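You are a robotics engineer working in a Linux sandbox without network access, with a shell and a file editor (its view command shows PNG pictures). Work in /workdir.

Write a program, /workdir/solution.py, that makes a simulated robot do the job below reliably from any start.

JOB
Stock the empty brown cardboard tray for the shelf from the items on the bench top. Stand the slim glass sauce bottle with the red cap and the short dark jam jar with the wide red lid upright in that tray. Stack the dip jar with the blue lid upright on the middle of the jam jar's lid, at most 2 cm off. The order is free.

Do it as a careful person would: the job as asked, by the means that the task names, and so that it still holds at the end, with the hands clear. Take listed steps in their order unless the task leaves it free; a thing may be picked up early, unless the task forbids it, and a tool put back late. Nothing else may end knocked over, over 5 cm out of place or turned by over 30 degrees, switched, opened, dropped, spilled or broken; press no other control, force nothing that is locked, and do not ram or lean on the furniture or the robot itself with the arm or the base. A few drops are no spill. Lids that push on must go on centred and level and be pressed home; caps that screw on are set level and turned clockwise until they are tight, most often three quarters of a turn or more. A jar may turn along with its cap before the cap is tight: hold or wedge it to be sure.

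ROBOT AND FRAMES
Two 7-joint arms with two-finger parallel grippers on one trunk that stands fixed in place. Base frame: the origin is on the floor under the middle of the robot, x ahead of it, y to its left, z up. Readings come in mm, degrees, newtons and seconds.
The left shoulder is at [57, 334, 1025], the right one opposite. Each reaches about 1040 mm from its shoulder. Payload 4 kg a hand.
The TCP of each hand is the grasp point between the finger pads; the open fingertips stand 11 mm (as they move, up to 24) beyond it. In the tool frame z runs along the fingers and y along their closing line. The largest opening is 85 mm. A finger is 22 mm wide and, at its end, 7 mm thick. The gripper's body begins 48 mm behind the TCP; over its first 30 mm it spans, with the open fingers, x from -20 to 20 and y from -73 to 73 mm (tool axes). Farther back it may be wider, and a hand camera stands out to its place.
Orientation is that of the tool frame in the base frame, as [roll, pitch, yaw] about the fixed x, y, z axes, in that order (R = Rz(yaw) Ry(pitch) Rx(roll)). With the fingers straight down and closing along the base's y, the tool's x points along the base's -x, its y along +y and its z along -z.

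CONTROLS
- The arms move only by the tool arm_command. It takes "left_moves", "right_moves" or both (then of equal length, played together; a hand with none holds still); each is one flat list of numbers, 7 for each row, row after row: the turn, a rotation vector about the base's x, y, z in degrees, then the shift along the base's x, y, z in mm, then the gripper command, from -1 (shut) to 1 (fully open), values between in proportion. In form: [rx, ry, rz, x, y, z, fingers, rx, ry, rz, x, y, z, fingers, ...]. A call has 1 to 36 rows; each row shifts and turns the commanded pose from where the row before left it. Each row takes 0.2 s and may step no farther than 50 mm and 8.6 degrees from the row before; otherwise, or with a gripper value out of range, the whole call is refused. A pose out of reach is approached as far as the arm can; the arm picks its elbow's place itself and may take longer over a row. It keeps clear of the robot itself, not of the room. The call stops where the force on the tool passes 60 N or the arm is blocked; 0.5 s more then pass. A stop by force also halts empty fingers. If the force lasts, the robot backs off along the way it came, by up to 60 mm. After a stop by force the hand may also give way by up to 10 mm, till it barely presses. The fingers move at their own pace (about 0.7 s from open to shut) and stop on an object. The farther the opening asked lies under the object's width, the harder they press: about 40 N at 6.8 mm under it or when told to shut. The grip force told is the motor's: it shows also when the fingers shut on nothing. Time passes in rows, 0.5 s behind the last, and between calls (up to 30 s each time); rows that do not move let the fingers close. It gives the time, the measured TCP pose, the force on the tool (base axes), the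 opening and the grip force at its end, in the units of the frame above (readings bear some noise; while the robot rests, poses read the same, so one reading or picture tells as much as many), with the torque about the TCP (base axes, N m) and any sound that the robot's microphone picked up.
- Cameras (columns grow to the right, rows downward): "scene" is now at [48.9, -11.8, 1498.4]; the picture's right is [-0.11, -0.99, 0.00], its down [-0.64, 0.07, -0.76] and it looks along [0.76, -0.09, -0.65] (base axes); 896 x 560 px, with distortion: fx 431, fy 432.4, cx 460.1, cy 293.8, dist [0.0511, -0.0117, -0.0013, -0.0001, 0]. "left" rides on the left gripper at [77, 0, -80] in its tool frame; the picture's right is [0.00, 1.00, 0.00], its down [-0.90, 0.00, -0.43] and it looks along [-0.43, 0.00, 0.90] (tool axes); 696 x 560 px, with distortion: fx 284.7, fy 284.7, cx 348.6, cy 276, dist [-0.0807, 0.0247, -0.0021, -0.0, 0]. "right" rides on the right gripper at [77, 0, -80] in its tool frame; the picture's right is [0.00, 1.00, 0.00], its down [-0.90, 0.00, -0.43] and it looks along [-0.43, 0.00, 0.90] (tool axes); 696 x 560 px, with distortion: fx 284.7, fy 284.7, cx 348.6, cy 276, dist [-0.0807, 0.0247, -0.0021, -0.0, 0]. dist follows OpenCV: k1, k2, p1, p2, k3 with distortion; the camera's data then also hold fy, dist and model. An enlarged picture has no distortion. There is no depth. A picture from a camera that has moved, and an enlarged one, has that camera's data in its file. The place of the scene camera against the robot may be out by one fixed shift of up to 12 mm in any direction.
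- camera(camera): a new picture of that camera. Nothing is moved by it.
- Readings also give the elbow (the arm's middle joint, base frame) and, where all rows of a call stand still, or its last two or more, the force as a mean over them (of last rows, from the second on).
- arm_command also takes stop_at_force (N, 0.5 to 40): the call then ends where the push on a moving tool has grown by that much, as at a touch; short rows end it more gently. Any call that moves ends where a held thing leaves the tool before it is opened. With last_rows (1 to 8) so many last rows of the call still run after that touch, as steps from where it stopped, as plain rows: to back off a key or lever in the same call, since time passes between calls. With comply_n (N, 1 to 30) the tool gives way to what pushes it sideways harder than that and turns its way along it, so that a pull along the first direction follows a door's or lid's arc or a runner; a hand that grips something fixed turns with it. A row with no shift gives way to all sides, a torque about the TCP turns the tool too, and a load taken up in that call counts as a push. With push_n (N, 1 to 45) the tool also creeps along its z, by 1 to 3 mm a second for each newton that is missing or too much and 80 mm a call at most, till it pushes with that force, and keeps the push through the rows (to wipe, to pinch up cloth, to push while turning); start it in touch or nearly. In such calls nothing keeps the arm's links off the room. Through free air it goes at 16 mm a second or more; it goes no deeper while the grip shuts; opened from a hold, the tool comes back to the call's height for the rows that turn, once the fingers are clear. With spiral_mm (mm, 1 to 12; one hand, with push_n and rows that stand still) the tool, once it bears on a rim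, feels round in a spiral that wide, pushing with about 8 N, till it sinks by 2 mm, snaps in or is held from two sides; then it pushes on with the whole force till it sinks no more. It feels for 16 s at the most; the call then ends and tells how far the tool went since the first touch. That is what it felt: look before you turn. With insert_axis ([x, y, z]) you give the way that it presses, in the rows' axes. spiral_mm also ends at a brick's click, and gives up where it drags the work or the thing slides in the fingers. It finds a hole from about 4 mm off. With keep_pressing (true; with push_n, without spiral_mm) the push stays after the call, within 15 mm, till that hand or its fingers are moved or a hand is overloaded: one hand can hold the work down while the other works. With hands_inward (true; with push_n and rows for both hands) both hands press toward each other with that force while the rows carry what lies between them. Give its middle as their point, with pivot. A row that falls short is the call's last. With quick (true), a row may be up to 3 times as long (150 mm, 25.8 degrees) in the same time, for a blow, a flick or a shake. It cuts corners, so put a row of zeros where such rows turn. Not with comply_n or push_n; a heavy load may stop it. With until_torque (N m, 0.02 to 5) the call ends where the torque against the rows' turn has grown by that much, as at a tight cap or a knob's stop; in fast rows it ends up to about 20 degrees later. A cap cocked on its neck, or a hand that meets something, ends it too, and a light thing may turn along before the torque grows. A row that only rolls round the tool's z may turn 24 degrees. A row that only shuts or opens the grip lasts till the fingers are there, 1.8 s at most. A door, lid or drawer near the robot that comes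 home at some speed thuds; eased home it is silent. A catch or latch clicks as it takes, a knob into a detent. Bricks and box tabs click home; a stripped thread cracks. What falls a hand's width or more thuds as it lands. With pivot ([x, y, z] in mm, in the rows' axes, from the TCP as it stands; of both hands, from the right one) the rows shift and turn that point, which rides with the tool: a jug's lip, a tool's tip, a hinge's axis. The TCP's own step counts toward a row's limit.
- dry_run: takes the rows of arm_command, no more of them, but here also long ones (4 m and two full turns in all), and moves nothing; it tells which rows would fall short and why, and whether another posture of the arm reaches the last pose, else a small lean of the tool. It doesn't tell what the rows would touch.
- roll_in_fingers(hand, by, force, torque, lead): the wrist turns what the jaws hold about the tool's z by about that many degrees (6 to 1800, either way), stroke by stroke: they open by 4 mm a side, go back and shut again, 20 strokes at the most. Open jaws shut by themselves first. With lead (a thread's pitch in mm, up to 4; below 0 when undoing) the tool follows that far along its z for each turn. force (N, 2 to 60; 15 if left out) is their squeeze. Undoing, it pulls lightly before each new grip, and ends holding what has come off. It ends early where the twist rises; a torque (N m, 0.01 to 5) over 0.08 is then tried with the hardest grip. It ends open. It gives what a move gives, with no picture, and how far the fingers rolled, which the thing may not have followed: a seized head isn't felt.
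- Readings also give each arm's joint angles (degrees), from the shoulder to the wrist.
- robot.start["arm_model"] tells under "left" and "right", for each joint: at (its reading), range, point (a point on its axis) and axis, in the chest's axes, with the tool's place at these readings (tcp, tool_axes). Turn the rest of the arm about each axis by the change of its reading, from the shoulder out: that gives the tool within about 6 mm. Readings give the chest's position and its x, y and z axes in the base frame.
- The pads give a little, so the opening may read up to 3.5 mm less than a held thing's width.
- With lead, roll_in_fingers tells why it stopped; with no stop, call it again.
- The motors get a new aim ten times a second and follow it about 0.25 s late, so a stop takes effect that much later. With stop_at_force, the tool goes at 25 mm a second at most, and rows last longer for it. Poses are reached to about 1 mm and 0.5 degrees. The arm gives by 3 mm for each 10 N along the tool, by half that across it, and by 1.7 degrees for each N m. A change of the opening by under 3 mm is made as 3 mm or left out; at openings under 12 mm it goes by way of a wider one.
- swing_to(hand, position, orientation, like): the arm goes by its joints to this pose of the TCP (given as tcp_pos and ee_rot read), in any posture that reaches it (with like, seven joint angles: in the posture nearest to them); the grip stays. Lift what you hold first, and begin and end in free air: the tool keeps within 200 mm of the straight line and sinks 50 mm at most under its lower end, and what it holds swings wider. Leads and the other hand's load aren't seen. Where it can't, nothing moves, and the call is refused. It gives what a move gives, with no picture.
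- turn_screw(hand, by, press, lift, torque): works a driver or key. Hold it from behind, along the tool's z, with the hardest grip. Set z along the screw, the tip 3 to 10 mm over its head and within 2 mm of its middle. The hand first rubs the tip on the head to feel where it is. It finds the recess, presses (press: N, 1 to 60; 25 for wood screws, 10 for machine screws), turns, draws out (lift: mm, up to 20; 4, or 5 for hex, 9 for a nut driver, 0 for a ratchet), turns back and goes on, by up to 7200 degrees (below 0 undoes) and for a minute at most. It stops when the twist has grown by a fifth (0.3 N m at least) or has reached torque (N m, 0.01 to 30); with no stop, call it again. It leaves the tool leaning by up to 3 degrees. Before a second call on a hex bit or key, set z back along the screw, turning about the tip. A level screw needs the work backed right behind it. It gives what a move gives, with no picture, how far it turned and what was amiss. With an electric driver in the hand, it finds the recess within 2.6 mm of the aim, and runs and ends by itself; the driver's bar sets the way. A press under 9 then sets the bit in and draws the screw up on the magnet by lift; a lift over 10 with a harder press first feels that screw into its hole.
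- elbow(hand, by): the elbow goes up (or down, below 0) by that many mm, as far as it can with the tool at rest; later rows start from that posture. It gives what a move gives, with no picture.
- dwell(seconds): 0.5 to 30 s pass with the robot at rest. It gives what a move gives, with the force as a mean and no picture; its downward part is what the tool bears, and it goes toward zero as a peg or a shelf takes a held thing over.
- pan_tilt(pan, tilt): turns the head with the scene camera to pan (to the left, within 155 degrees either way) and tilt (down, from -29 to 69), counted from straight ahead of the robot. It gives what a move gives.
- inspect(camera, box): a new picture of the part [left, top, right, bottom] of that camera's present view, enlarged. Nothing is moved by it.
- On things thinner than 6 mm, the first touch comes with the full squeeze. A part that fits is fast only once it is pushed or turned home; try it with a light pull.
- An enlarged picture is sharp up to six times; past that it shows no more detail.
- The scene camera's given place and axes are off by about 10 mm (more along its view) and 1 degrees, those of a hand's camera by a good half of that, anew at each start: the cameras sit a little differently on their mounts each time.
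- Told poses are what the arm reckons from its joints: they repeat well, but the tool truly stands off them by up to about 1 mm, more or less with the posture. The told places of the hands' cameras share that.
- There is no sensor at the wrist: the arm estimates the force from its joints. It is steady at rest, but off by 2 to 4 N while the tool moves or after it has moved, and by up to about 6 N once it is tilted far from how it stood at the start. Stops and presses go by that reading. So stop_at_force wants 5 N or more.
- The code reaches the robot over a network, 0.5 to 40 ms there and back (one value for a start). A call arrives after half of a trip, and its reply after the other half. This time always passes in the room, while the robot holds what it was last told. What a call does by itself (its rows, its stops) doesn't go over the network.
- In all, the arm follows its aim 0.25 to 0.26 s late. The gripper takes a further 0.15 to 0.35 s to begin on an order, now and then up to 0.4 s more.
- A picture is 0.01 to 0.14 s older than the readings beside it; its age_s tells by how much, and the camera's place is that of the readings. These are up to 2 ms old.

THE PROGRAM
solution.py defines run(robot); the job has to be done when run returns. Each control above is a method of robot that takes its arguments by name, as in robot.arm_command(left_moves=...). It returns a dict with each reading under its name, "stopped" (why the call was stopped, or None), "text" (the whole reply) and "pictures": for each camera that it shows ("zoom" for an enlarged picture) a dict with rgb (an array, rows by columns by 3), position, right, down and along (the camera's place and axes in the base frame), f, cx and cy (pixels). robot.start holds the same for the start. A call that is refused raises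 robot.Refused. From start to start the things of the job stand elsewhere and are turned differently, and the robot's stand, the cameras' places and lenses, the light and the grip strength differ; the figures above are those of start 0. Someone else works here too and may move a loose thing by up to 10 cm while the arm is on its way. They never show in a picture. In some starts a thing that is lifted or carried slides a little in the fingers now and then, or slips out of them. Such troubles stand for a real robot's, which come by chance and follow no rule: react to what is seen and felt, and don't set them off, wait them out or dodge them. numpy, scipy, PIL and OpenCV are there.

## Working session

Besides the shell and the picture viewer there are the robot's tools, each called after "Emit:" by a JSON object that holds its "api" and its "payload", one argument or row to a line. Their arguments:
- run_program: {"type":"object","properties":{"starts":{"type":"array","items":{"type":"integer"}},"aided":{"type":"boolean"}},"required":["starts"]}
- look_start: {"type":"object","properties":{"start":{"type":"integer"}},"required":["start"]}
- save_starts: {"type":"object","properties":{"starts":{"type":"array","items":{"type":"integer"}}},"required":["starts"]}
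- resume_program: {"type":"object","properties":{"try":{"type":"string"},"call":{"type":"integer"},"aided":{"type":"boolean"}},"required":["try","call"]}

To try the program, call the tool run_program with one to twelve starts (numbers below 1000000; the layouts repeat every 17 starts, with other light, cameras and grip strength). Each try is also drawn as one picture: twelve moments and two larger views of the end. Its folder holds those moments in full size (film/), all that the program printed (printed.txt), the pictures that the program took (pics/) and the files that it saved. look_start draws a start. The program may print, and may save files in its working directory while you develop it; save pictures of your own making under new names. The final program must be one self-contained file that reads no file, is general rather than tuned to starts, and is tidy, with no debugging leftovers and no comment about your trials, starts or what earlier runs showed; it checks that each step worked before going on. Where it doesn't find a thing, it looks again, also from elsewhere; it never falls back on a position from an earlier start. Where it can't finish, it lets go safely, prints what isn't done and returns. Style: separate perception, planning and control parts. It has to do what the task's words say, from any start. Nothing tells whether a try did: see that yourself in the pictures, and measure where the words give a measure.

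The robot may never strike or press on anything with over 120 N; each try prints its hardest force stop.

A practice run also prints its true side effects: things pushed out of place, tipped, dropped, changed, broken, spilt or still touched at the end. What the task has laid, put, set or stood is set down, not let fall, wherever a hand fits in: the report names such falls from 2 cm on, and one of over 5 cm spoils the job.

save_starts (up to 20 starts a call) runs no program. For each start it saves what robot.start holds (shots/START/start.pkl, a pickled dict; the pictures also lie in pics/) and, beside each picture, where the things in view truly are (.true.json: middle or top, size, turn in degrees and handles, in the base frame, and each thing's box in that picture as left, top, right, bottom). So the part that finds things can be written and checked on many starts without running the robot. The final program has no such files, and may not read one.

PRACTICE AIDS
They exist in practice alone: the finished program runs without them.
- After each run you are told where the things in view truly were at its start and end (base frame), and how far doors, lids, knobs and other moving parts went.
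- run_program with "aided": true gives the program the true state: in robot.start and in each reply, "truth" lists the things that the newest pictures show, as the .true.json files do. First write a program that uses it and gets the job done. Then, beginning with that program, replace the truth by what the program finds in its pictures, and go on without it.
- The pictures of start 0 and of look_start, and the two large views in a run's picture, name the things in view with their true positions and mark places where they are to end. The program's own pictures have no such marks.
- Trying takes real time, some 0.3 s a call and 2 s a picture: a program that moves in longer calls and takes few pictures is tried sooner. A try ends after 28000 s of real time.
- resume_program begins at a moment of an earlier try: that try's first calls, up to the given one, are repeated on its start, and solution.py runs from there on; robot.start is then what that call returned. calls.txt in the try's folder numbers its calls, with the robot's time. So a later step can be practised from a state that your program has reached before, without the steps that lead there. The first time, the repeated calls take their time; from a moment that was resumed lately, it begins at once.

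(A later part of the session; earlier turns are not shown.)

```bash
cd /workdir && cat dev/p3.py dev/p4.py
```

```text
# ---------------------------------------------------------------- planning

SIDES = {"left": 1.0, "right": -1.0}
SHOULDER = np.array([57.0, 334.0, 1025.0])
WRIST_BEHIND_TCP = 310.0
WRIST_RANGE = (265.0, 722.0)
TRAVEL_Z = TRAY_FLOOR_Z + JAM.height + DIP.height + 72.0
BENCH_GAP = 26.0
CARRY_GAP = 16.0
HAND_CAMERA = np.array([77.0, 0.0, -80.0])
HAND_BALLS = np.array([  # middle in the tool's frame and radius: open fingers, palm, forearm, cameras
    [6, 46, 7, 5], [-6, 46, 7, 5], [6, -46, 7, 5], [-6, -46, 7, 5], [0, 50, -24, 14], [0, -50, -24, 14],
    [0, 52, -48, 22], [0, -52, -48, 22], [0, 42, -78, 28], [0, -42, -78, 28],
    [0, 0, -80, 32], [0, 0, -120, 45], [0, 0, -170, 50], [0, 0, -230, 50], [0, 0, -310, 55],
    [77, 0, -85, 25], [55, 25, -165, 30], [55, -25, -165, 30]], float)


def shoulder(hand):
    return SHOULDER * [1, SIDES[hand], 1]


def straight_heading(hand, point):
    return heading_of(point - shoulder(hand))


def wrist_distance(hand, pose):
    return np.linalg.norm(pose.position - pose.rotation.apply(UP * WRIST_BEHIND_TCP) - shoulder(hand))


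def rest_pose(hand):
    """Clear of the work and of the head's view, with the hand's camera facing the middle of the bench."""
    return Pose.of([510, 420 * SIDES[hand], 1090], -25 * SIDES[hand], 40)


def lookout_poses(hand):
    return [Pose.of([x, y * SIDES[hand], 1090], heading * SIDES[hand], 35)
            for x, y, heading in ((620, 460, 10), (720, 300, 0), (620, 120, -20))]


def raised(hand, pose, z=TRAVEL_Z):
    """The pose at that height, drawn in toward the shoulder where it would be out of reach there."""
    pose = pose.at_height(z)
    short = max(0.0, wrist_distance(hand, pose) - WRIST_RANGE[1] + 15)
    return pose.shifted(-1.2 * short * direction(straight_heading(hand, pose.position)))


def turns_between(hand, start, end, shares):
    """Orientations on the way from one pose to another that never roll the wrist through its stop."""
    angles = []
    for pose in (start, end):
        centre = np.array([straight_heading(hand, pose.position), 0, 180])
        angles.append((pose.rotation.as_euler("ZYX", degrees=True) - centre + 180) % 360 - 180 + centre)
    return Rotation.from_euler("ZYX", angles[0] + np.outer(shares, angles[1] - angles[0]), degrees=True)


class Obstacles:
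    """The tray and the items on the bench, but for the ignored products; each item is a row of upright columns."""

    def __init__(self, bench, *ignored):
        self.tray = bench.tray
        self.columns = np.array([[x, y, item.product.radius, z + item.bulge] for item in bench.others(*ignored)
                                 for x, y, z in item.spine] + [[0.0, 0.0, 0.0, 0.0]])

    def beside(self, points):
        return np.linalg.norm(points[:, None, :2] - self.columns[:, :2], axis=2) - self.columns[:, 2]

    def clearance(self, pose, hold=None):
        """The least distance from the hand, and from what it holds, to an item; zero where it meets tray or bench."""
        balls, radii = pose.position + pose.rotation.apply(HAND_BALLS[:, :3]), HAND_BALLS[:, 3]
        at_wall = np.abs(self.tray.room(balls) + TRAY_WALL / 2) < radii + TRAY_WALL / 2
        if (balls[:, 2] - radii < np.where(at_wall, TRAY_RIM_Z, TRAY_FLOOR_Z)).any():
            return 0.0
        over = balls[:, 2:] - self.columns[:, 3]
        least = (np.hypot(np.maximum(self.beside(balls), 0), np.maximum(over, 0)) - radii[:, None]).min()
        if hold:
            item = hold.carried_to(pose)
            over = item.spine[:, 2:] - item.bulge - self.columns[:, 3]
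            least = min(least, np.maximum(self.beside(item.spine) - item.product.radius, over + 15).min())
        return least


def tightness(hand, pose, obstacles, hold=None):
    """A cost that grows near the end of the arm's reach and near obstacles; infinite where it won't do."""
    distance = wrist_distance(hand, pose)
    reach = min(distance - WRIST_RANGE[0], WRIST_RANGE[1] - distance)
    room = obstacles.clearance(pose, hold) if reach >= 0 else 0.0
    return np.inf if room < 3 else max(0, 30 - reach) + 3 * max(0, 35 - room)


def descent_cost(hand, pose, obstacles):
    """The tightness of coming down to the pose from the travel height."""
    halfway = pose.shifted((raised(hand, pose).position - pose.position) / 2)
    return tightness(hand, pose, obstacles) + tightness(hand, halfway, obstacles)


def best_heading(hand, pose_for, obstacles):
    """The cost and the pose of the best heading; pose_for gives the pose for a heading."""
    straight = straight_heading(hand, pose_for(0).position)
    poses = {swivel: pose_for(straight + swivel) for swivel in range(-75, 76, 15)}
    return min(((0.4 * abs(swivel) + descent_cost(hand, pose, obstacles), pose) for swivel, pose in poses.items()),
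               key=lambda option: option[0])


def around(product, spot):
    """The products that don't count as obstacles where this one is set on that spot."""
    return (product, JAM) if spot[2] > TRAY_FLOOR_Z + JAM.height - 10 else (product,)


@dataclass
class Grip:
    """How a hand takes an item: how deep, its lean from the item's axis, its turn about it, how far off centre."""
    hand: str
    depth: float
    lean: float
    turn: float
    aside: float = 0.0

    def on(self, item):
        pose = Pose.of(item.at_depth(self.depth), heading_of(item.axis), self.lean - item.tilt)
        pose.rotation = Rotation.from_rotvec(item.axis * self.turn, degrees=True) * pose.rotation
        pose = pose.shifted(self.aside * pose.closing_line)
        return pose.at_height(max(pose.position[2], item.bottom_z + 30))

    def width(self, product):
        return 2 * (product.lid_radius if self.depth < product.lid_height else product.radius) - 1


def grips(hand, item):
    """The ways to take an item, each with a cost: from above where it stands, across its body where it has fallen."""
    product, straight = item.product, straight_heading(hand, item.lid)
    stretch = 0.1 * gap(item.lid, shoulder(hand))
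    if not item.fallen:
        for lean, swivel in itertools.product(range(20, 66, 5), range(-75, 76, 15)):
            yield stretch + abs(lean - 28) + 0.4 * abs(swivel), Grip(hand, product.grip_depth, lean, straight + swivel)
        return
    asides = np.linspace(-1, 1, 9) * (54 - product.radius)
    for lean, turn, aside in itertools.product(range(50, 81, 10), range(-20, 21, 10), asides):
        grip = Grip(hand, product.shoulder_depth + 13, lean, turn, aside)
        if np.linalg.norm(item.seen_from(grip.on(item)).top - HAND_CAMERA) > product.lid_radius + 28:
            yield stretch + abs(lean - 68) + abs(turn) + 3 * abs(aside), grip


def plan_grip(bench, product, spot, hands):
    """The best grip on the product with which it can also be stood on the spot."""
    item = bench.items[product]
    here, there = (Obstacles(bench, *around(product, place)) for place in (item.foot, spot))

    @cache
    def release_cost(hand, depth, lean):
        return best_heading(hand, lambda h: Pose.of(spot + UP * (product.height - depth), h, lean), there)[0]

    best_cost, best = np.inf, None
    for cost, grip in sorted((option for hand in hands for option in grips(hand, item)), key=lambda o: o[0]):
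        if cost < best_cost:
            cost += descent_cost(grip.hand, grip.on(item), here)
        if cost < best_cost:
            cost += release_cost(grip.hand, grip.depth, grip.lean)
        if cost < best_cost:
            best_cost, best = cost, grip
    if best is None:
        raise Setback(f"no hand can take the {product.name} to its place")
    return best


def plan_release(bench, hand, hold, spot):
    """The pose at which the held item stands upright on the spot."""
    lean = np.degrees(np.arctan2(hold.axis[0], -hold.axis[2]))

    def pose_for(heading):
        pose = Pose.of(spot, heading, lean)
        return pose.shifted(spot - hold.carried_to(pose).foot)

    cost, pose = best_heading(hand, pose_for, Obstacles(bench, *around(hold.product, spot)))
    if not np.isfinite(cost):
        raise Setback(f"the {hand} hand can't reach the place for the {hold.product.name}")
    return pose


def carry_height(bench, item, spot, back_x):
    """How high the item's underside travels: low over the bench, on ramps up to the tray and to the spot.

    Clutter may lie behind back_x, so there it goes as high as over the tray.
    """
    margin = item.product.radius + 20
    off_tray = min(-bench.tray.room(item.spine).max() - margin, back_x - item.foot[0])
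    off_spot = gap(item.foot, spot) - margin - JAM.radius
    return max(BENCH_Z + BENCH_GAP, TRAY_RIM_Z + CARRY_GAP - max(0, off_tray), spot[2] + CARRY_GAP - max(0, off_spot))


def plan_route(bench, hand, hold, start, release):
    """Poses, up to 25 mm apart, that carry the held item over the bench, round the others, to above its place."""
    obstacles = Obstacles(bench, hold.product)
    origin, spot = hold.carried_to(start).foot, hold.carried_to(release).foot
    back_x = max(origin[0], spot[0]) + 50
    line = release.position - start.position
    across = direction(heading_of(line) + 90)
    turn = np.degrees((release.rotation * start.rotation.inv()).magnitude())
    options = []
    for extra, offset, share in itertools.product((0, 90, 185), range(-160, 161, 20), (0.5, 0.25, 0.75)):
        via = start.position + share * line + offset * across
        length = gap(start.position, via) + gap(via, release.position)
        options.append((length + 2 * extra, extra, via, gap(start.position, via) / max(length, 1e-6), length))
    best_cost, best = np.inf, None
    for cost, extra, via, knee, length in sorted(options, key=lambda option: option[0]):
        route, worst = [], 0.0
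        shares = np.linspace(0, 1, 2 + int(max(length / 25, turn / 8)))
        for share, rotation in zip(shares, turns_between(hand, start, release, shares)):
            if cost + worst >= best_cost:
                break
            place = [np.interp(share, (0, knee, 1), values) for values in zip(start.position, via, release.position)]
            pose = Pose(np.array(place), rotation)
            item = hold.carried_to(pose)
            bottom_z = max(BENCH_Z + BENCH_GAP + extra, carry_height(bench, item, spot, back_x))
            route.append(pose.shifted(UP * (bottom_z - item.bottom_z)))
            if share > 0:
                overhang = max(0.0, bench.edge_x + hold.product.radius - item.foot[0])
                worst = max(worst, 3 * tightness(hand, route[-1], obstacles, hold) + 5 * overhang)
        if cost + worst < best_cost:
            best_cost, best = cost + worst, route
    if best is None:
        raise Setback(f"no clear way for the {hold.product.name}")
    return best


def next_leg(route, hold, start):
    """The part of the route up to the next look: the lift, the low stretch, or all that is left."""
    if route[0].position[2] > start.position[2] + 15:
        return route[:1]
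    low = list(itertools.takewhile(lambda pose: hold.carried_to(pose).bottom_z < BENCH_Z + BENCH_GAP + 1, route))
    return low if len(low) > 3 else route


def crowding(places, items, wanted):
    """For each place, by how much the nearest item is closer than wanted."""
    return np.max([wanted - np.linalg.norm(places[:, :2] - point[:2], axis=1) for item in items for point in item.spine]
                  + [np.zeros(len(places))], axis=0)


def tray_spot(bench, product, origin):
    """Where the product is to stand: the bottle in the far corner on its side, the jam jar near the middle."""
    tray = bench.tray
    span = np.arange(-90.0, 91.0, 5.0)
    places = tray.centre + np.array(list(itertools.product(span, span))) @ tray.axes
    places = places[tray.room(places) > product.radius + 24]
    aside = np.sign(origin[1] - tray.centre[1])
    wish = tray.centre + (np.array([120, 120 * aside, 0]) if product is BOTTLE else 0)
    cost = (np.linalg.norm(places - wish, axis=1) + 3 * crowding(places, bench.others(product), 150)
            + 10 * np.maximum(0, bench.edge_x + 70 - places[:, 0]))
    return places[cost.argmin()]


def free_spot(bench, product, origin):
    """A free place, on the bench top or in the tray, as near to the origin as can be."""
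    span = np.arange(-160.0, 161.0, 10.0)
    places = np.array([[origin[0] + dx, origin[1] + dy, 0.0] for dx in span for dy in span])
    cost = (np.linalg.norm(places[:, :2] - origin[:2], axis=1) + 5 * crowding(places, bench.others(product), 110)
            + 10 * np.maximum(0, bench.edge_x + product.radius + 15 - places[:, 0])
            + 10 * np.maximum(0, product.radius + 25 - np.abs(bench.tray.room(places))))
    place = places[cost.argmin()]
    return place + UP * bench.tray.support_z(place)


def goal_spot(bench, product, origin):
    if product is not DIP:
        return tray_spot(bench, product, origin)
    if JAM not in bench.items or not in_tray(bench, bench.items[JAM]):
        raise Setback("the jam jar no longer stands in the tray")
    return bench.items[JAM].top


def in_tray(bench, item):
    return item.tilt < 5 and item.foot[2] < TRAY_RIM_Z and bench.tray.room(item.foot) > item.product.radius - 8


# ---------------------------------------------------------------- control

OPEN, SHUT = 1.0, -1.0
ROWS_PER_CALL = 36
ELBOW_UP = [0, 15, 0, 105, 0, 25, 0]


class Arm:
    """One arm: turns poses into rows and checks that each move got there."""

    def __init__(self, robot, hand):
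        self.robot, self.hand = robot, hand
        self.readings = robot.start
        self.fingers = OPEN

    @property
    def pose(self):
        return Pose(np.array(self.readings[f"{self.hand}_tcp_pos"], float),
                    Rotation.from_euler("xyz", self.readings[f"{self.hand}_ee_rot"], degrees=True))

    @property
    def width(self):
        return self.readings[f"{self.hand}_gripper_width"]

    @property
    def still_row(self):
        return [0, 0, 0, 0, 0, 0, self.fingers]

    def rows_through(self, poses, step):
        rows = []
        for start, end in itertools.pairwise([self.pose, *poses]):
            shift = end.position - start.position
            for count in itertools.count(int(np.ceil(np.linalg.norm(shift) / step)) or 1):
                rotations = turns_between(self.hand, start, end, np.linspace(0, 1, count + 1))
                turns = (rotations[1:] * rotations[:-1].inv()).as_rotvec(degrees=True)
                if np.linalg.norm(turns, axis=1).max() < 8:
                    break
            rows += [[*turn, *(shift / count), self.fingers] for turn in turns]
        return rows

    def play(self, rows, **options):
        """Run the rows; True where a call was stopped before its end."""
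        for first in range(0, len(rows), ROWS_PER_CALL):
            moves = [float(value) for row in rows[first:first + ROWS_PER_CALL] for value in row]
            try:
                self.readings = self.robot.arm_command(**{f"{self.hand}_moves": moves}, **options)
            except self.robot.Refused as refusal:
                raise Setback(f"a move of the {self.hand} arm was refused: {refusal}") from refusal
            if self.readings["stopped"]:
                return True
        return False

    def is_at(self, pose, within=6.0):
        """Whether the tool is within so many mm and degrees of the pose."""
        turn = np.degrees((pose.rotation * self.pose.rotation.inv()).magnitude())
        return max(np.linalg.norm(pose.position - self.pose.position), turn) < within

    def try_move(self, *poses, step=45.0):
        """Go through the poses and come to rest, so that the next picture is true; True where it got there."""
        return not self.play(self.rows_through(poses, step) + [self.still_row]) and self.is_at(poses[-1])

    def move(self, *poses, step=45.0):
        if not self.try_move(*poses, step=step):
            raise Setback(f"the {self.hand} arm stopped short: {self.readings['stopped'] or 'out of reach'}")

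    def feel(self, pose, step, force):
        """Go slowly toward the pose; True where something was touched on the way."""
        return self.play(self.rows_through([pose], step), stop_at_force=force)

    def set_fingers(self, fingers):
        self.fingers = fingers
        for _ in range(3):
            if not self.play([self.still_row]) and (fingers == SHUT or self.width > 82):
                return
        raise Setback(f"the {self.hand} fingers don't move as told")

    def swing(self, pose):
        try:
            self.readings = self.robot.swing_to(
                hand=self.hand, position=pose.position.tolist(),
                orientation=pose.rotation.as_euler("xyz", degrees=True).tolist(), like=ELBOW_UP)
        except self.robot.Refused as refusal:
            raise Setback(f"the {self.hand} arm can't swing there: {refusal}") from refusal

    def rise(self):
        if self.pose.position[2] < TRAVEL_Z - 10:
            clear = raised(self.hand, self.pose, min(self.pose.position[2] + 70, TRAVEL_Z))
            self.try_move(clear, raised(self.hand, self.pose), step=30.0)

    def rest(self):
        """Go up and back to the rest pose: by the joints from afar, or where a straight move doesn't get there."""
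        pose = rest_pose(self.hand)
        if not self.is_at(pose):
            self.rise()
            if self.readings is self.robot.start or not self.try_move(pose):
                self.swing(pose)
```

```bash
cd /workdir && cat dev/p5.py dev/dbg.py dev/x_fault.py dev/x_truthfallen.py
```

```text
# ---------------------------------------------------------------- the job

MAX_TRANSFERS = 18
HOVER_GAP = 40.0
STACK_TOLERANCE = 12.0


class Transfer:
    """One product taken up from where it is and stood on its place, with a look at each stage."""

    def __init__(self, eyes, arms, product, choose_spot):
        self.eyes, self.bench, self.arms = eyes, eyes.bench, arms
        self.product, self.choose_spot = product, choose_spot
        self.origin = self.grip = self.arm = None
        self.hold = self.first_hold = self.first_fit = self.last_fit = None

    def run(self):
        self.approach()
        self.take()
        try:
            self.deliver(self.choose_spot)
        except Setback:
            self.give_up()
            raise

    def locate(self):
        """Look round; returns the product and whether the hand's own camera sees it."""
        sightings = self.eyes.update(self.eyes.look_round()).get(self.product)
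        if not sightings:
            raise Setback(f"the {self.product.name} is no longer in sight")
        return self.bench.items[self.product], any(s.view.camera == self.arm.hand and s.match > 0.55 for s in sightings)

    def plan(self, hands):
        """Choose the grip; returns the item that it was chosen for."""
        item = self.bench.items[self.product]
        self.origin = item.foot
        hands = [hand for hand in hands if hand in self.eyes.calibrated or not item.fallen]
        self.grip = plan_grip(self.bench, self.product, self.choose_spot(self.bench, self.product, self.origin), hands)
        return item

    def calibrate_hand(self):
        """Roll the hand over the product, so that its camera's mount shows in the pictures."""
        arm, hand = self.arm, self.arm.hand
        views = [self.eyes.look(hand)]
        self.eyes.update(views)
        lid = self.bench.items[self.product].lid
        z = 90 + max(item.top_z for item in self.bench.items.values() if gap(item.lid, lid) < 250)
        pose = raised(hand, Pose(lid, arm.pose.rotation), z)
        arm.move(raised(hand, pose, max(z, TRAVEL_Z)), pose)
        for roll in (-60, 60, 0):
            arm.move(pose.rolled(roll))
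            views.append(self.eyes.look(hand))
        if not self.eyes.calibrate(views, self.product):
            raise Setback(f"the {hand} camera's pictures of the {self.product.name} don't agree")
        self.eyes.calibrated.add(hand)

    def approach(self):
        """Bring the open fingers down on both sides of the product, following it if it is moved."""
        planned = self.plan(self.arms)
        hand = self.grip.hand
        self.arm = arm = self.arms[hand]
        arm.move(raised(hand, self.grip.on(planned)))
        if hand not in self.eyes.calibrated:
            self.calibrate_hand()
        for _ in range(8):
            item, under_hand = self.locate()
            obstacles = Obstacles(self.bench, *around(self.product, item.foot))
            if gap(item.foot, planned.foot) > 15 or np.isinf(descent_cost(hand, self.grip.on(item), obstacles)):
                planned = self.plan([hand])
            grasp = self.grip.on(item)
            hover = raised(hand, grasp, item.top_z + HOVER_GAP)
            if not arm.is_at(hover, 3.5):
                if not arm.is_at(raised(hand, hover, arm.pose.position[2]), 20):
                    arm.rise()
                    arm.move(raised(hand, hover))
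                arm.move(hover, step=30)
            elif under_hand:
                arm.feel(grasp, step=5, force=9)
                if arm.is_at(grasp, 4) and self.is_between_fingers(self.locate()[0]):
                    return
                arm.move(hover, step=20)
        raise Setback(f"the fingers didn't get round the {self.product.name}")

    def is_between_fingers(self, item):
        miss = self.arm.pose.rotation.inv().apply(item.at_depth(self.grip.depth) - self.arm.pose.position)
        return (np.abs(miss) < [7, 46 - self.product.radius, 12]).all()

    def take(self):
        arm, product = self.arm, self.product
        item = self.bench.items.pop(product)
        self.origin = item.foot
        arm.set_fingers(SHUT)
        hold = item.seen_from(arm.pose).centred()
        fitted, match = fit_held(self.eyes.look(arm.hand), hold, arm.pose)
        if abs(arm.width - self.grip.width(product)) > 4.5 or match < 0.5:
            raise Setback(f"the fingers shut to {arm.width:.0f} mm, not on the {product.name}")
        self.hold = self.first_hold = hold
        self.first_fit = self.last_fit = fitted

    def check_hold(self, view):
        """See that the product is still in the fingers, and how far it has slid or turned there."""
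        if self.arm.width < 2 * self.product.lid_radius - 12:
            self.hold = None
            raise Setback(f"the {self.product.name} slipped out of the fingers")
        fitted, match = fit_held(view, self.last_fit, self.arm.pose)
        if match < 0.35:
            raise Setback(f"the {self.product.name} doesn't show in the fingers")
        self.last_fit = fitted
        self.hold = hold_after_slide(self.first_hold, self.first_fit, fitted)

    def look_round(self):
        views = self.eyes.look_round()
        self.check_hold(next(view for view in views if view.camera == self.arm.hand))
        self.eyes.update(views, self.hold.carried_to(self.arm.pose))

    def deliver(self, choose_spot):
        """Carry the product in legs, looking after each, and set it down."""
        arm, spot, misses = self.arm, None, 0
        for _ in range(16):
            wanted = choose_spot(self.bench, self.product, self.origin)
            if spot is None or np.linalg.norm(wanted - spot) > (2 if wanted[2] > TRAY_RIM_Z else 12):
                spot = wanted
            release = plan_release(self.bench, arm.hand, self.hold, spot)
            above = release.at_height(arm.pose.position[2])
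            if above.position[2] > release.position[2] + 8 and arm.is_at(above, 4):
                if self.set_down(release, spot):
                    return
                misses += 1
                if misses == 3:
                    break
                arm.move(arm.pose.at_height(above.position[2]), step=20)
            else:
                route = plan_route(self.bench, arm.hand, self.hold, arm.pose, release)
                arm.move(*next_leg(route, self.hold, arm.pose), step=35)
            self.look_round()
        raise Setback(f"the {self.product.name} couldn't be set down on its place")

    def set_down(self, release, spot):
        """Lower until the touch; let go only where the product then stands upright on the spot."""
        arm = self.arm
        touched = (arm.feel(release.shifted(UP * 10), step=5, force=8)
                   or arm.feel(release.shifted(UP * -9), step=2, force=6))
        self.check_hold(self.eyes.look(arm.hand))
        item = self.hold.carried_to(arm.pose)
        if not touched or abs(item.foot[2] - spot[2]) > 6 or gap(item.foot, spot) > 9 or item.tilt > 5:
            return False
        arm.set_fingers(OPEN)
        self.hold = None
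        self.bench.items[self.product] = replace(Item.resting(self.product, item.foot, spot[2]), doubt=3.0)
        self.back_off(item)
        self.eyes.update([self.eyes.look(arm.hand)])
        return True

    def back_off(self, item):
        """Draw the open fingers away from the item: backward where it reaches up to the hand, then up."""
        pose = self.arm.pose
        if self.grip.lean > 45:
            pose = pose.shifted(pose.rotation.apply(UP * -25))
        self.arm.move(pose, raised(self.arm.hand, pose, item.top_z + HOVER_GAP + 10), step=20)

    def give_up(self):
        """Stand what is still held on the nearest free place, or at least lower it onto what is under it."""
        try:
            if self.hold:
                self.arm.set_fingers(SHUT)
                self.look_round()
                self.origin = self.hold.carried_to(self.arm.pose).foot
                self.deliver(free_spot)
        except Setback:
            if self.hold:
                drop = self.hold.carried_to(self.arm.pose).bottom_z - BENCH_Z
                self.arm.feel(self.arm.pose.shifted(UP * -(drop + 5)), step=4, force=8)


class Job:
    """Looks at the bench, does the next transfer that is still wanted, and looks again."""

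    def __init__(self, robot):
        self.robot = robot
        self.eyes = Eyes(robot)
        self.bench = self.eyes.bench
        self.arms = {hand: Arm(robot, hand) for hand in SIDES}
        self.set_by_hand = set()
        self.seen = {}

    def withdraw(self):
        for arm in self.arms.values():
            if arm.fingers != OPEN or arm.width < 82:
                arm.set_fingers(OPEN)
        for arm in self.arms.values():
            arm.rest()

    def missing(self):
        covered = {JAM} if self.stacked() else set()
        return [product for product in PRODUCTS if product not in self.seen and product not in covered]

    def survey(self):
        """Look from the rest poses, and from elsewhere for whatever doesn't show."""
        self.withdraw()
        views = self.eyes.look_round()
        self.seen = self.eyes.update(views)
        if self.eyes.calibrate(views) and self.eyes.calibrated:
            self.eyes.calibrated.add("scene")
        for hand, arm in self.arms.items():
            for pose in lookout_poses(hand):
                if self.missing() or self.bench.tray is None:
                    arm.move(pose)
                    self.seen.update(self.eyes.update(self.eyes.look_round()))
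            arm.rest()
        for product in self.missing():
            self.bench.items.pop(product, None)
        if self.bench.tray and self.bench.edge_x is None:
            self.bench.edge_x = find_edge(views) or self.bench.tray.centre[0] - TRAY_HALF[1]

    def stacked(self):
        """Whether the dip jar is seen on top of the jam jar."""
        items = self.bench.items
        return (DIP in self.seen and JAM in items and items[DIP].bottom_z > TRAY_RIM_Z
                and gap(items[DIP].lid, items[JAM].lid) < 2 * JAM.lid_radius)

    def stack_offset(self):
        """How far the dip jar is off the jam jar's middle, by views that show both where there are any."""
        offsets = [dip.item.lid - jam.item.lid for dip in self.seen[DIP] for jam in self.seen.get(JAM, [])
                   if dip.view is jam.view]
        offsets.append(self.bench.items[DIP].lid - self.bench.items[JAM].lid)
        return gap(np.median(offsets, axis=0), UP)

    def done(self, product):
        if product not in self.set_by_hand or product not in self.bench.items:
            return False
        if product is DIP:
            return self.done(JAM) and self.stacked() and self.stack_offset() < STACK_TOLERANCE
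        return in_tray(self.bench, self.bench.items[product])

    def next_steps(self):
        """The transfers that could come next, best first, as a product and how to choose its spot."""
        if self.bench.tray is None:
            return []
        wanted = [product for product in PRODUCTS if product in self.bench.items and not self.done(product)]
        steps = []
        for product in wanted:
            if product is JAM and self.stacked():
                steps.append((DIP, free_spot))
            elif product is not DIP or self.done(JAM):
                steps.append((product, goal_spot))
        return steps

    def run(self):
        self.robot.pan_tilt(pan=0, tilt=48)
        failures = dict.fromkeys(PRODUCTS, 0)
        for _ in range(MAX_TRANSFERS):
            try:
                self.survey()
                steps = self.next_steps()
                if not steps:
                    return
                product, choose_spot = min(steps, key=lambda step: failures[step[0]] // 2)
                self.set_by_hand.discard(product)
                failures[product] += 1
                Transfer(self.eyes, self.arms, product, choose_spot).run()
                failures[product] -= 1
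                self.set_by_hand.add(product)
            except Setback as setback:
                print(f"Looking again: {setback}.")
        self.survey()

    def report(self):
        wanted = {BOTTLE: "upright in the tray", JAM: "upright in the tray", DIP: "stacked on the jam jar in the tray"}
        undone = [f"the {product.name} is not {wanted[product]}" for product in PRODUCTS if not self.done(product)]
        if undone:
            print("Not done: " + "; ".join(undone) + ".")
        else:
            print(f"Done: bottle and jam jar stand in the tray, the dip jar {self.stack_offset():.0f} mm off the lid's middle.")


def run(robot):
    job = Job(robot)
    try:
        job.run()
    except Setback as setback:
        print(f"Stopping: {setback}.")
    job.report()


# ======== development hooks
import pickle as _pk, traceback as _tb, time as _time
_clean_run = run
def _log(*a):
    with open('log.txt','a') as f: print(*a,file=f)
_TN={'red chilli sauce bottle':'B','small jam jar':'J','mint dip jar':'D','delivery tray':'T'}
class _Spy:
    def __init__(s,robot): s._r=robot; s.T={}; s.t=0; s.note(robot.start)
    def note(s,r):
        for t in r.get('truth',[]):
            if t['name'] in _TN: s.T[_TN[t['name']]]=t
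    def tr(s): return ' '.join(f"{k}{[int(v) for v in t.get('centre',t.get('top'))]}{'/'+str(t['tilt']) if t.get('tilt') else ''}" for k,t in sorted(s.T.items()))
    def __getattr__(s,n):
        a=getattr(s._r,n)
        if n in('start','Refused'): return a
        def call(**k):
            r=a(**k); s.note(r); s.t=r.get('time',s.t)
            if n in('arm_command','swing_to'):
                h=k.get('hand') or ('left' if 'left_moves' in k else 'right')
                who=[f.name for f in _tb.extract_stack() if (f.filename==__file__ or "solution" in f.filename) and f.name not in ("call","play","try_move","move")][-2:]
                ex=[l[:110] for l in r['text'].split('\n') if not l.startswith(('time','left_','right_','chest','head','left joints','right joints','stopped in'))]
                _log(f"{s.t:6.1f} {'.'.join(who):28s} {h[0]} {np.round(r[h+'_tcp_pos']).astype(int).tolist()} w{r[h+'_gripper_width']} g{r[h+'_grip_force']:.0f} F{r[h+'_ft_force'][2]}",('STOP '+r['stopped'][:100]) if r['stopped'] else '',ex or '',s.tr())
            return r
        return call
def _fmt(it): return f"{it.product.name[:3]}{np.round(it.lid,1).tolist()}" + (f"/{it.tilt:.0f}" if it.tilt>.5 else '')
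_up=Eyes.update
def _update(s,views,held=None):
    t=_time.time(); seen=_up(s,views,held); tr=s.bench.tray
    _log('       see',' '.join(_fmt(s.bench.items[p])+''.join(f"{g.view.camera[0]}{int(g.match*9.9)}" for g in seen.get(p,[])) for p in PRODUCTS if p in s.bench.items),tr and (np.round(tr.centre[:2]).tolist(),round(float(tr.heading))),f'{_time.time()-t:.1f}s')
    return seen
Eyes.update=_update
_ch=Transfer.check_hold
def _check(s,v):
    _ch(s,v); it=s.hold.carried_to(s.arm.pose)
    raw=np.degrees(Rotation.align_vectors(s.last_fit.axis,s.first_fit.axis)[0].as_rotvec()[1])
    _log('       hold',s.product.name,'slid',np.round(s.arm.pose.rotation.apply(s.hold.lid-s.first_hold.lid),1).tolist(),f'turn {raw:.1f} foot',np.round(it.foot,1).tolist())
Transfer.check_hold=_check
_ca=Eyes.calibrate
def _cal(s,views,product=None):
    ok=_ca(s,views,product); _log('       cal',ok,{k[0]:np.round(v,1).tolist() for k,v in s.mounts.items()}); return ok
Eyes.calibrate=_cal
_si=Setback.__init__
def _sinit(s,*a): _log('SETBACK',*a); Exception.__init__(s,*a)
Setback.__init__=_sinit
def run(robot):
    _clean_run(_Spy(robot))

# fault injection: let go of one product at a chosen point of its carry
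import os as _os
class _Fault(_Spy):
    plan=None
    def __getattr__(s,n):
        a=_Spy.__getattr__(s,n)
        if n=='camera':
            def cam(**k):
                r=a(**k); p=r['pictures'][k['camera']]
                if any(t.get('tilt',0)>5 for t in r.get('truth',[]) if t['name'] in _TN) and not (_CUR[0] and _CUR[0].hold) and len(_REC)<150:
                    _REC.append(dict(cam=k['camera'],pic={kk:(cv2.imencode('.png',v)[1] if kk=='rgb' else v) for kk,v in p.items()},truth=r.get('truth'),T=dict(s.T),t=s.t,mounts={c:m.copy() for c,m in _JOB[0].eyes.mounts.items()},calibrated=set(_JOB[0].eyes.calibrated),tray=_JOB[0].bench.tray and (_JOB[0].bench.tray.centre,_JOB[0].bench.tray.heading)))
                return r
            return cam
        if n!='arm_command': return a
        def call(**k):
            P=s.plan; key='left_moves' if 'left_moves' in k else 'right_moves'
            T=_CUR[0]
            if T and T.hold and T.product is P['product'] and not P.get('done'):
                rows=np.array(k[key]).reshape(-1,7)
                for i,row in enumerate(rows):
                    P['run']=P.get('run',0)+np.linalg.norm(row[3:6])
                    if P['run']>P['at']:
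                        P['done']=True
                        rows=np.vstack([rows[:i+2],np.tile([0,0,0,0,0,0,-1.],(2,1))])
                        rows[:min(i+1,2),5]=np.minimum(rows[:min(i+1,2),5]+_EXTRA/2,32)
                        rows[max(i-1,0):,6]=min(1,(T.arm.width+10)/42.5-1)
                        _log('FAULT',P['product'].name,P['at'])
                        k2=dict(k); k2[key]=rows.ravel().tolist(); k2.pop('stop_at_force',None)
                        r=dict(a(**k2)); r['stopped']=r['stopped'] or 'the held thing left the tool'
                        return r
            return a(**k)
        return call
_REC=[]; _CUR=[None]; _JOB=[None]
_ti=Transfer.__init__
def _tinit(s,*a):
    _ti(s,*a); _CUR[0]=s
    _Fault.plan=dict(product=None)
    if not s.bench.items[s.product].fallen and _N[0]<_MAXF and _N[1].count(s.product)<2 and _RNG[0].random()<_PROB:
        _N[0]+=1; _N[1].append(s.product); _Fault.plan=dict(product=s.product,share=_RNG[0].uniform(*_SHARE),at=None)
_N=[0,[]]; _RNG=[None]
Transfer.__init__=_tinit
_ji=Job.__init__
def _jinit(s,*a): _ji(s,*a); _JOB[0]=s
Job.__init__=_jinit
_pr=plan_route
def plan_route(bench,hand,hold,start,release):
    r=_pr(bench,hand,hold,start,release); P=_Fault.plan
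    if hold.product is P['product'] and P['at'] is None:
        pts=np.array([start.position]+[p.position for p in r]); L=np.linalg.norm(np.diff(pts,axis=0),axis=1).sum()
        P['at']=round(L*P['share'])
    return r
def run(robot):
    seed=int(abs(robot.start['left_tcp_pos'][0]*1000+robot.start['pictures']['scene']['f']*977))
    _RNG[0]=np.random.default_rng(seed); _Fault.plan=dict(product=None)
    try: _clean_run(_Fault(robot))
    finally: _pk.dump(_REC,open('rec.pkl','wb'))
_SHARE=(0.3,1.0); _EXTRA=30; _MAXF=4; _PROB=0.6

# fallen items from the truth
_sight=Eyes.sight
_LID={'red chilli sauce cap':BOTTLE,'small jam lid':JAM,'mint dip lid':DIP}
_BODY={'red chilli sauce bottle':BOTTLE,'small jam jar':JAM,'mint dip jar':DIP}
_look=Eyes.look
def _look2(s,camera):
    r=s.robot.camera(camera=camera)
    slack = 7.0 if camera in s.calibrated else 28.0
    v=View(camera,r['pictures'][camera],s.mounts[camera],slack*(1.6 if camera=='scene' else 1.0)); v.truth=r['truth']; return v
Eyes.look=_look2
def _sight2(s,views,held=None):
    seen=_sight(s,views,held)
    for p in PRODUCTS:
        if held and p is held.product: continue
        out=[]
        for v in views:
            lid=[t for t in v.truth if _LID.get(t['name']) is p]; body=[t for t in v.truth if _BODY.get(t['name']) is p]
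            if body and body[0].get('tilt',0)>20:
                seen.pop(p,None)
                if lid:
                    l=np.array(lid[0]['centre']); ax=l-body[0]['centre']; ax/=np.linalg.norm(ax)
                    out.append(Sighting(v,Item(p,l,ax,1.0),v.project(l),v.range_to(l),0.74))
        if out: seen[p]=out*2
    return seen
Eyes.sight=_sight2
_merge=merge
def merge(ss): return ss[0].item if ss[0].item.fallen else _merge(ss)
```

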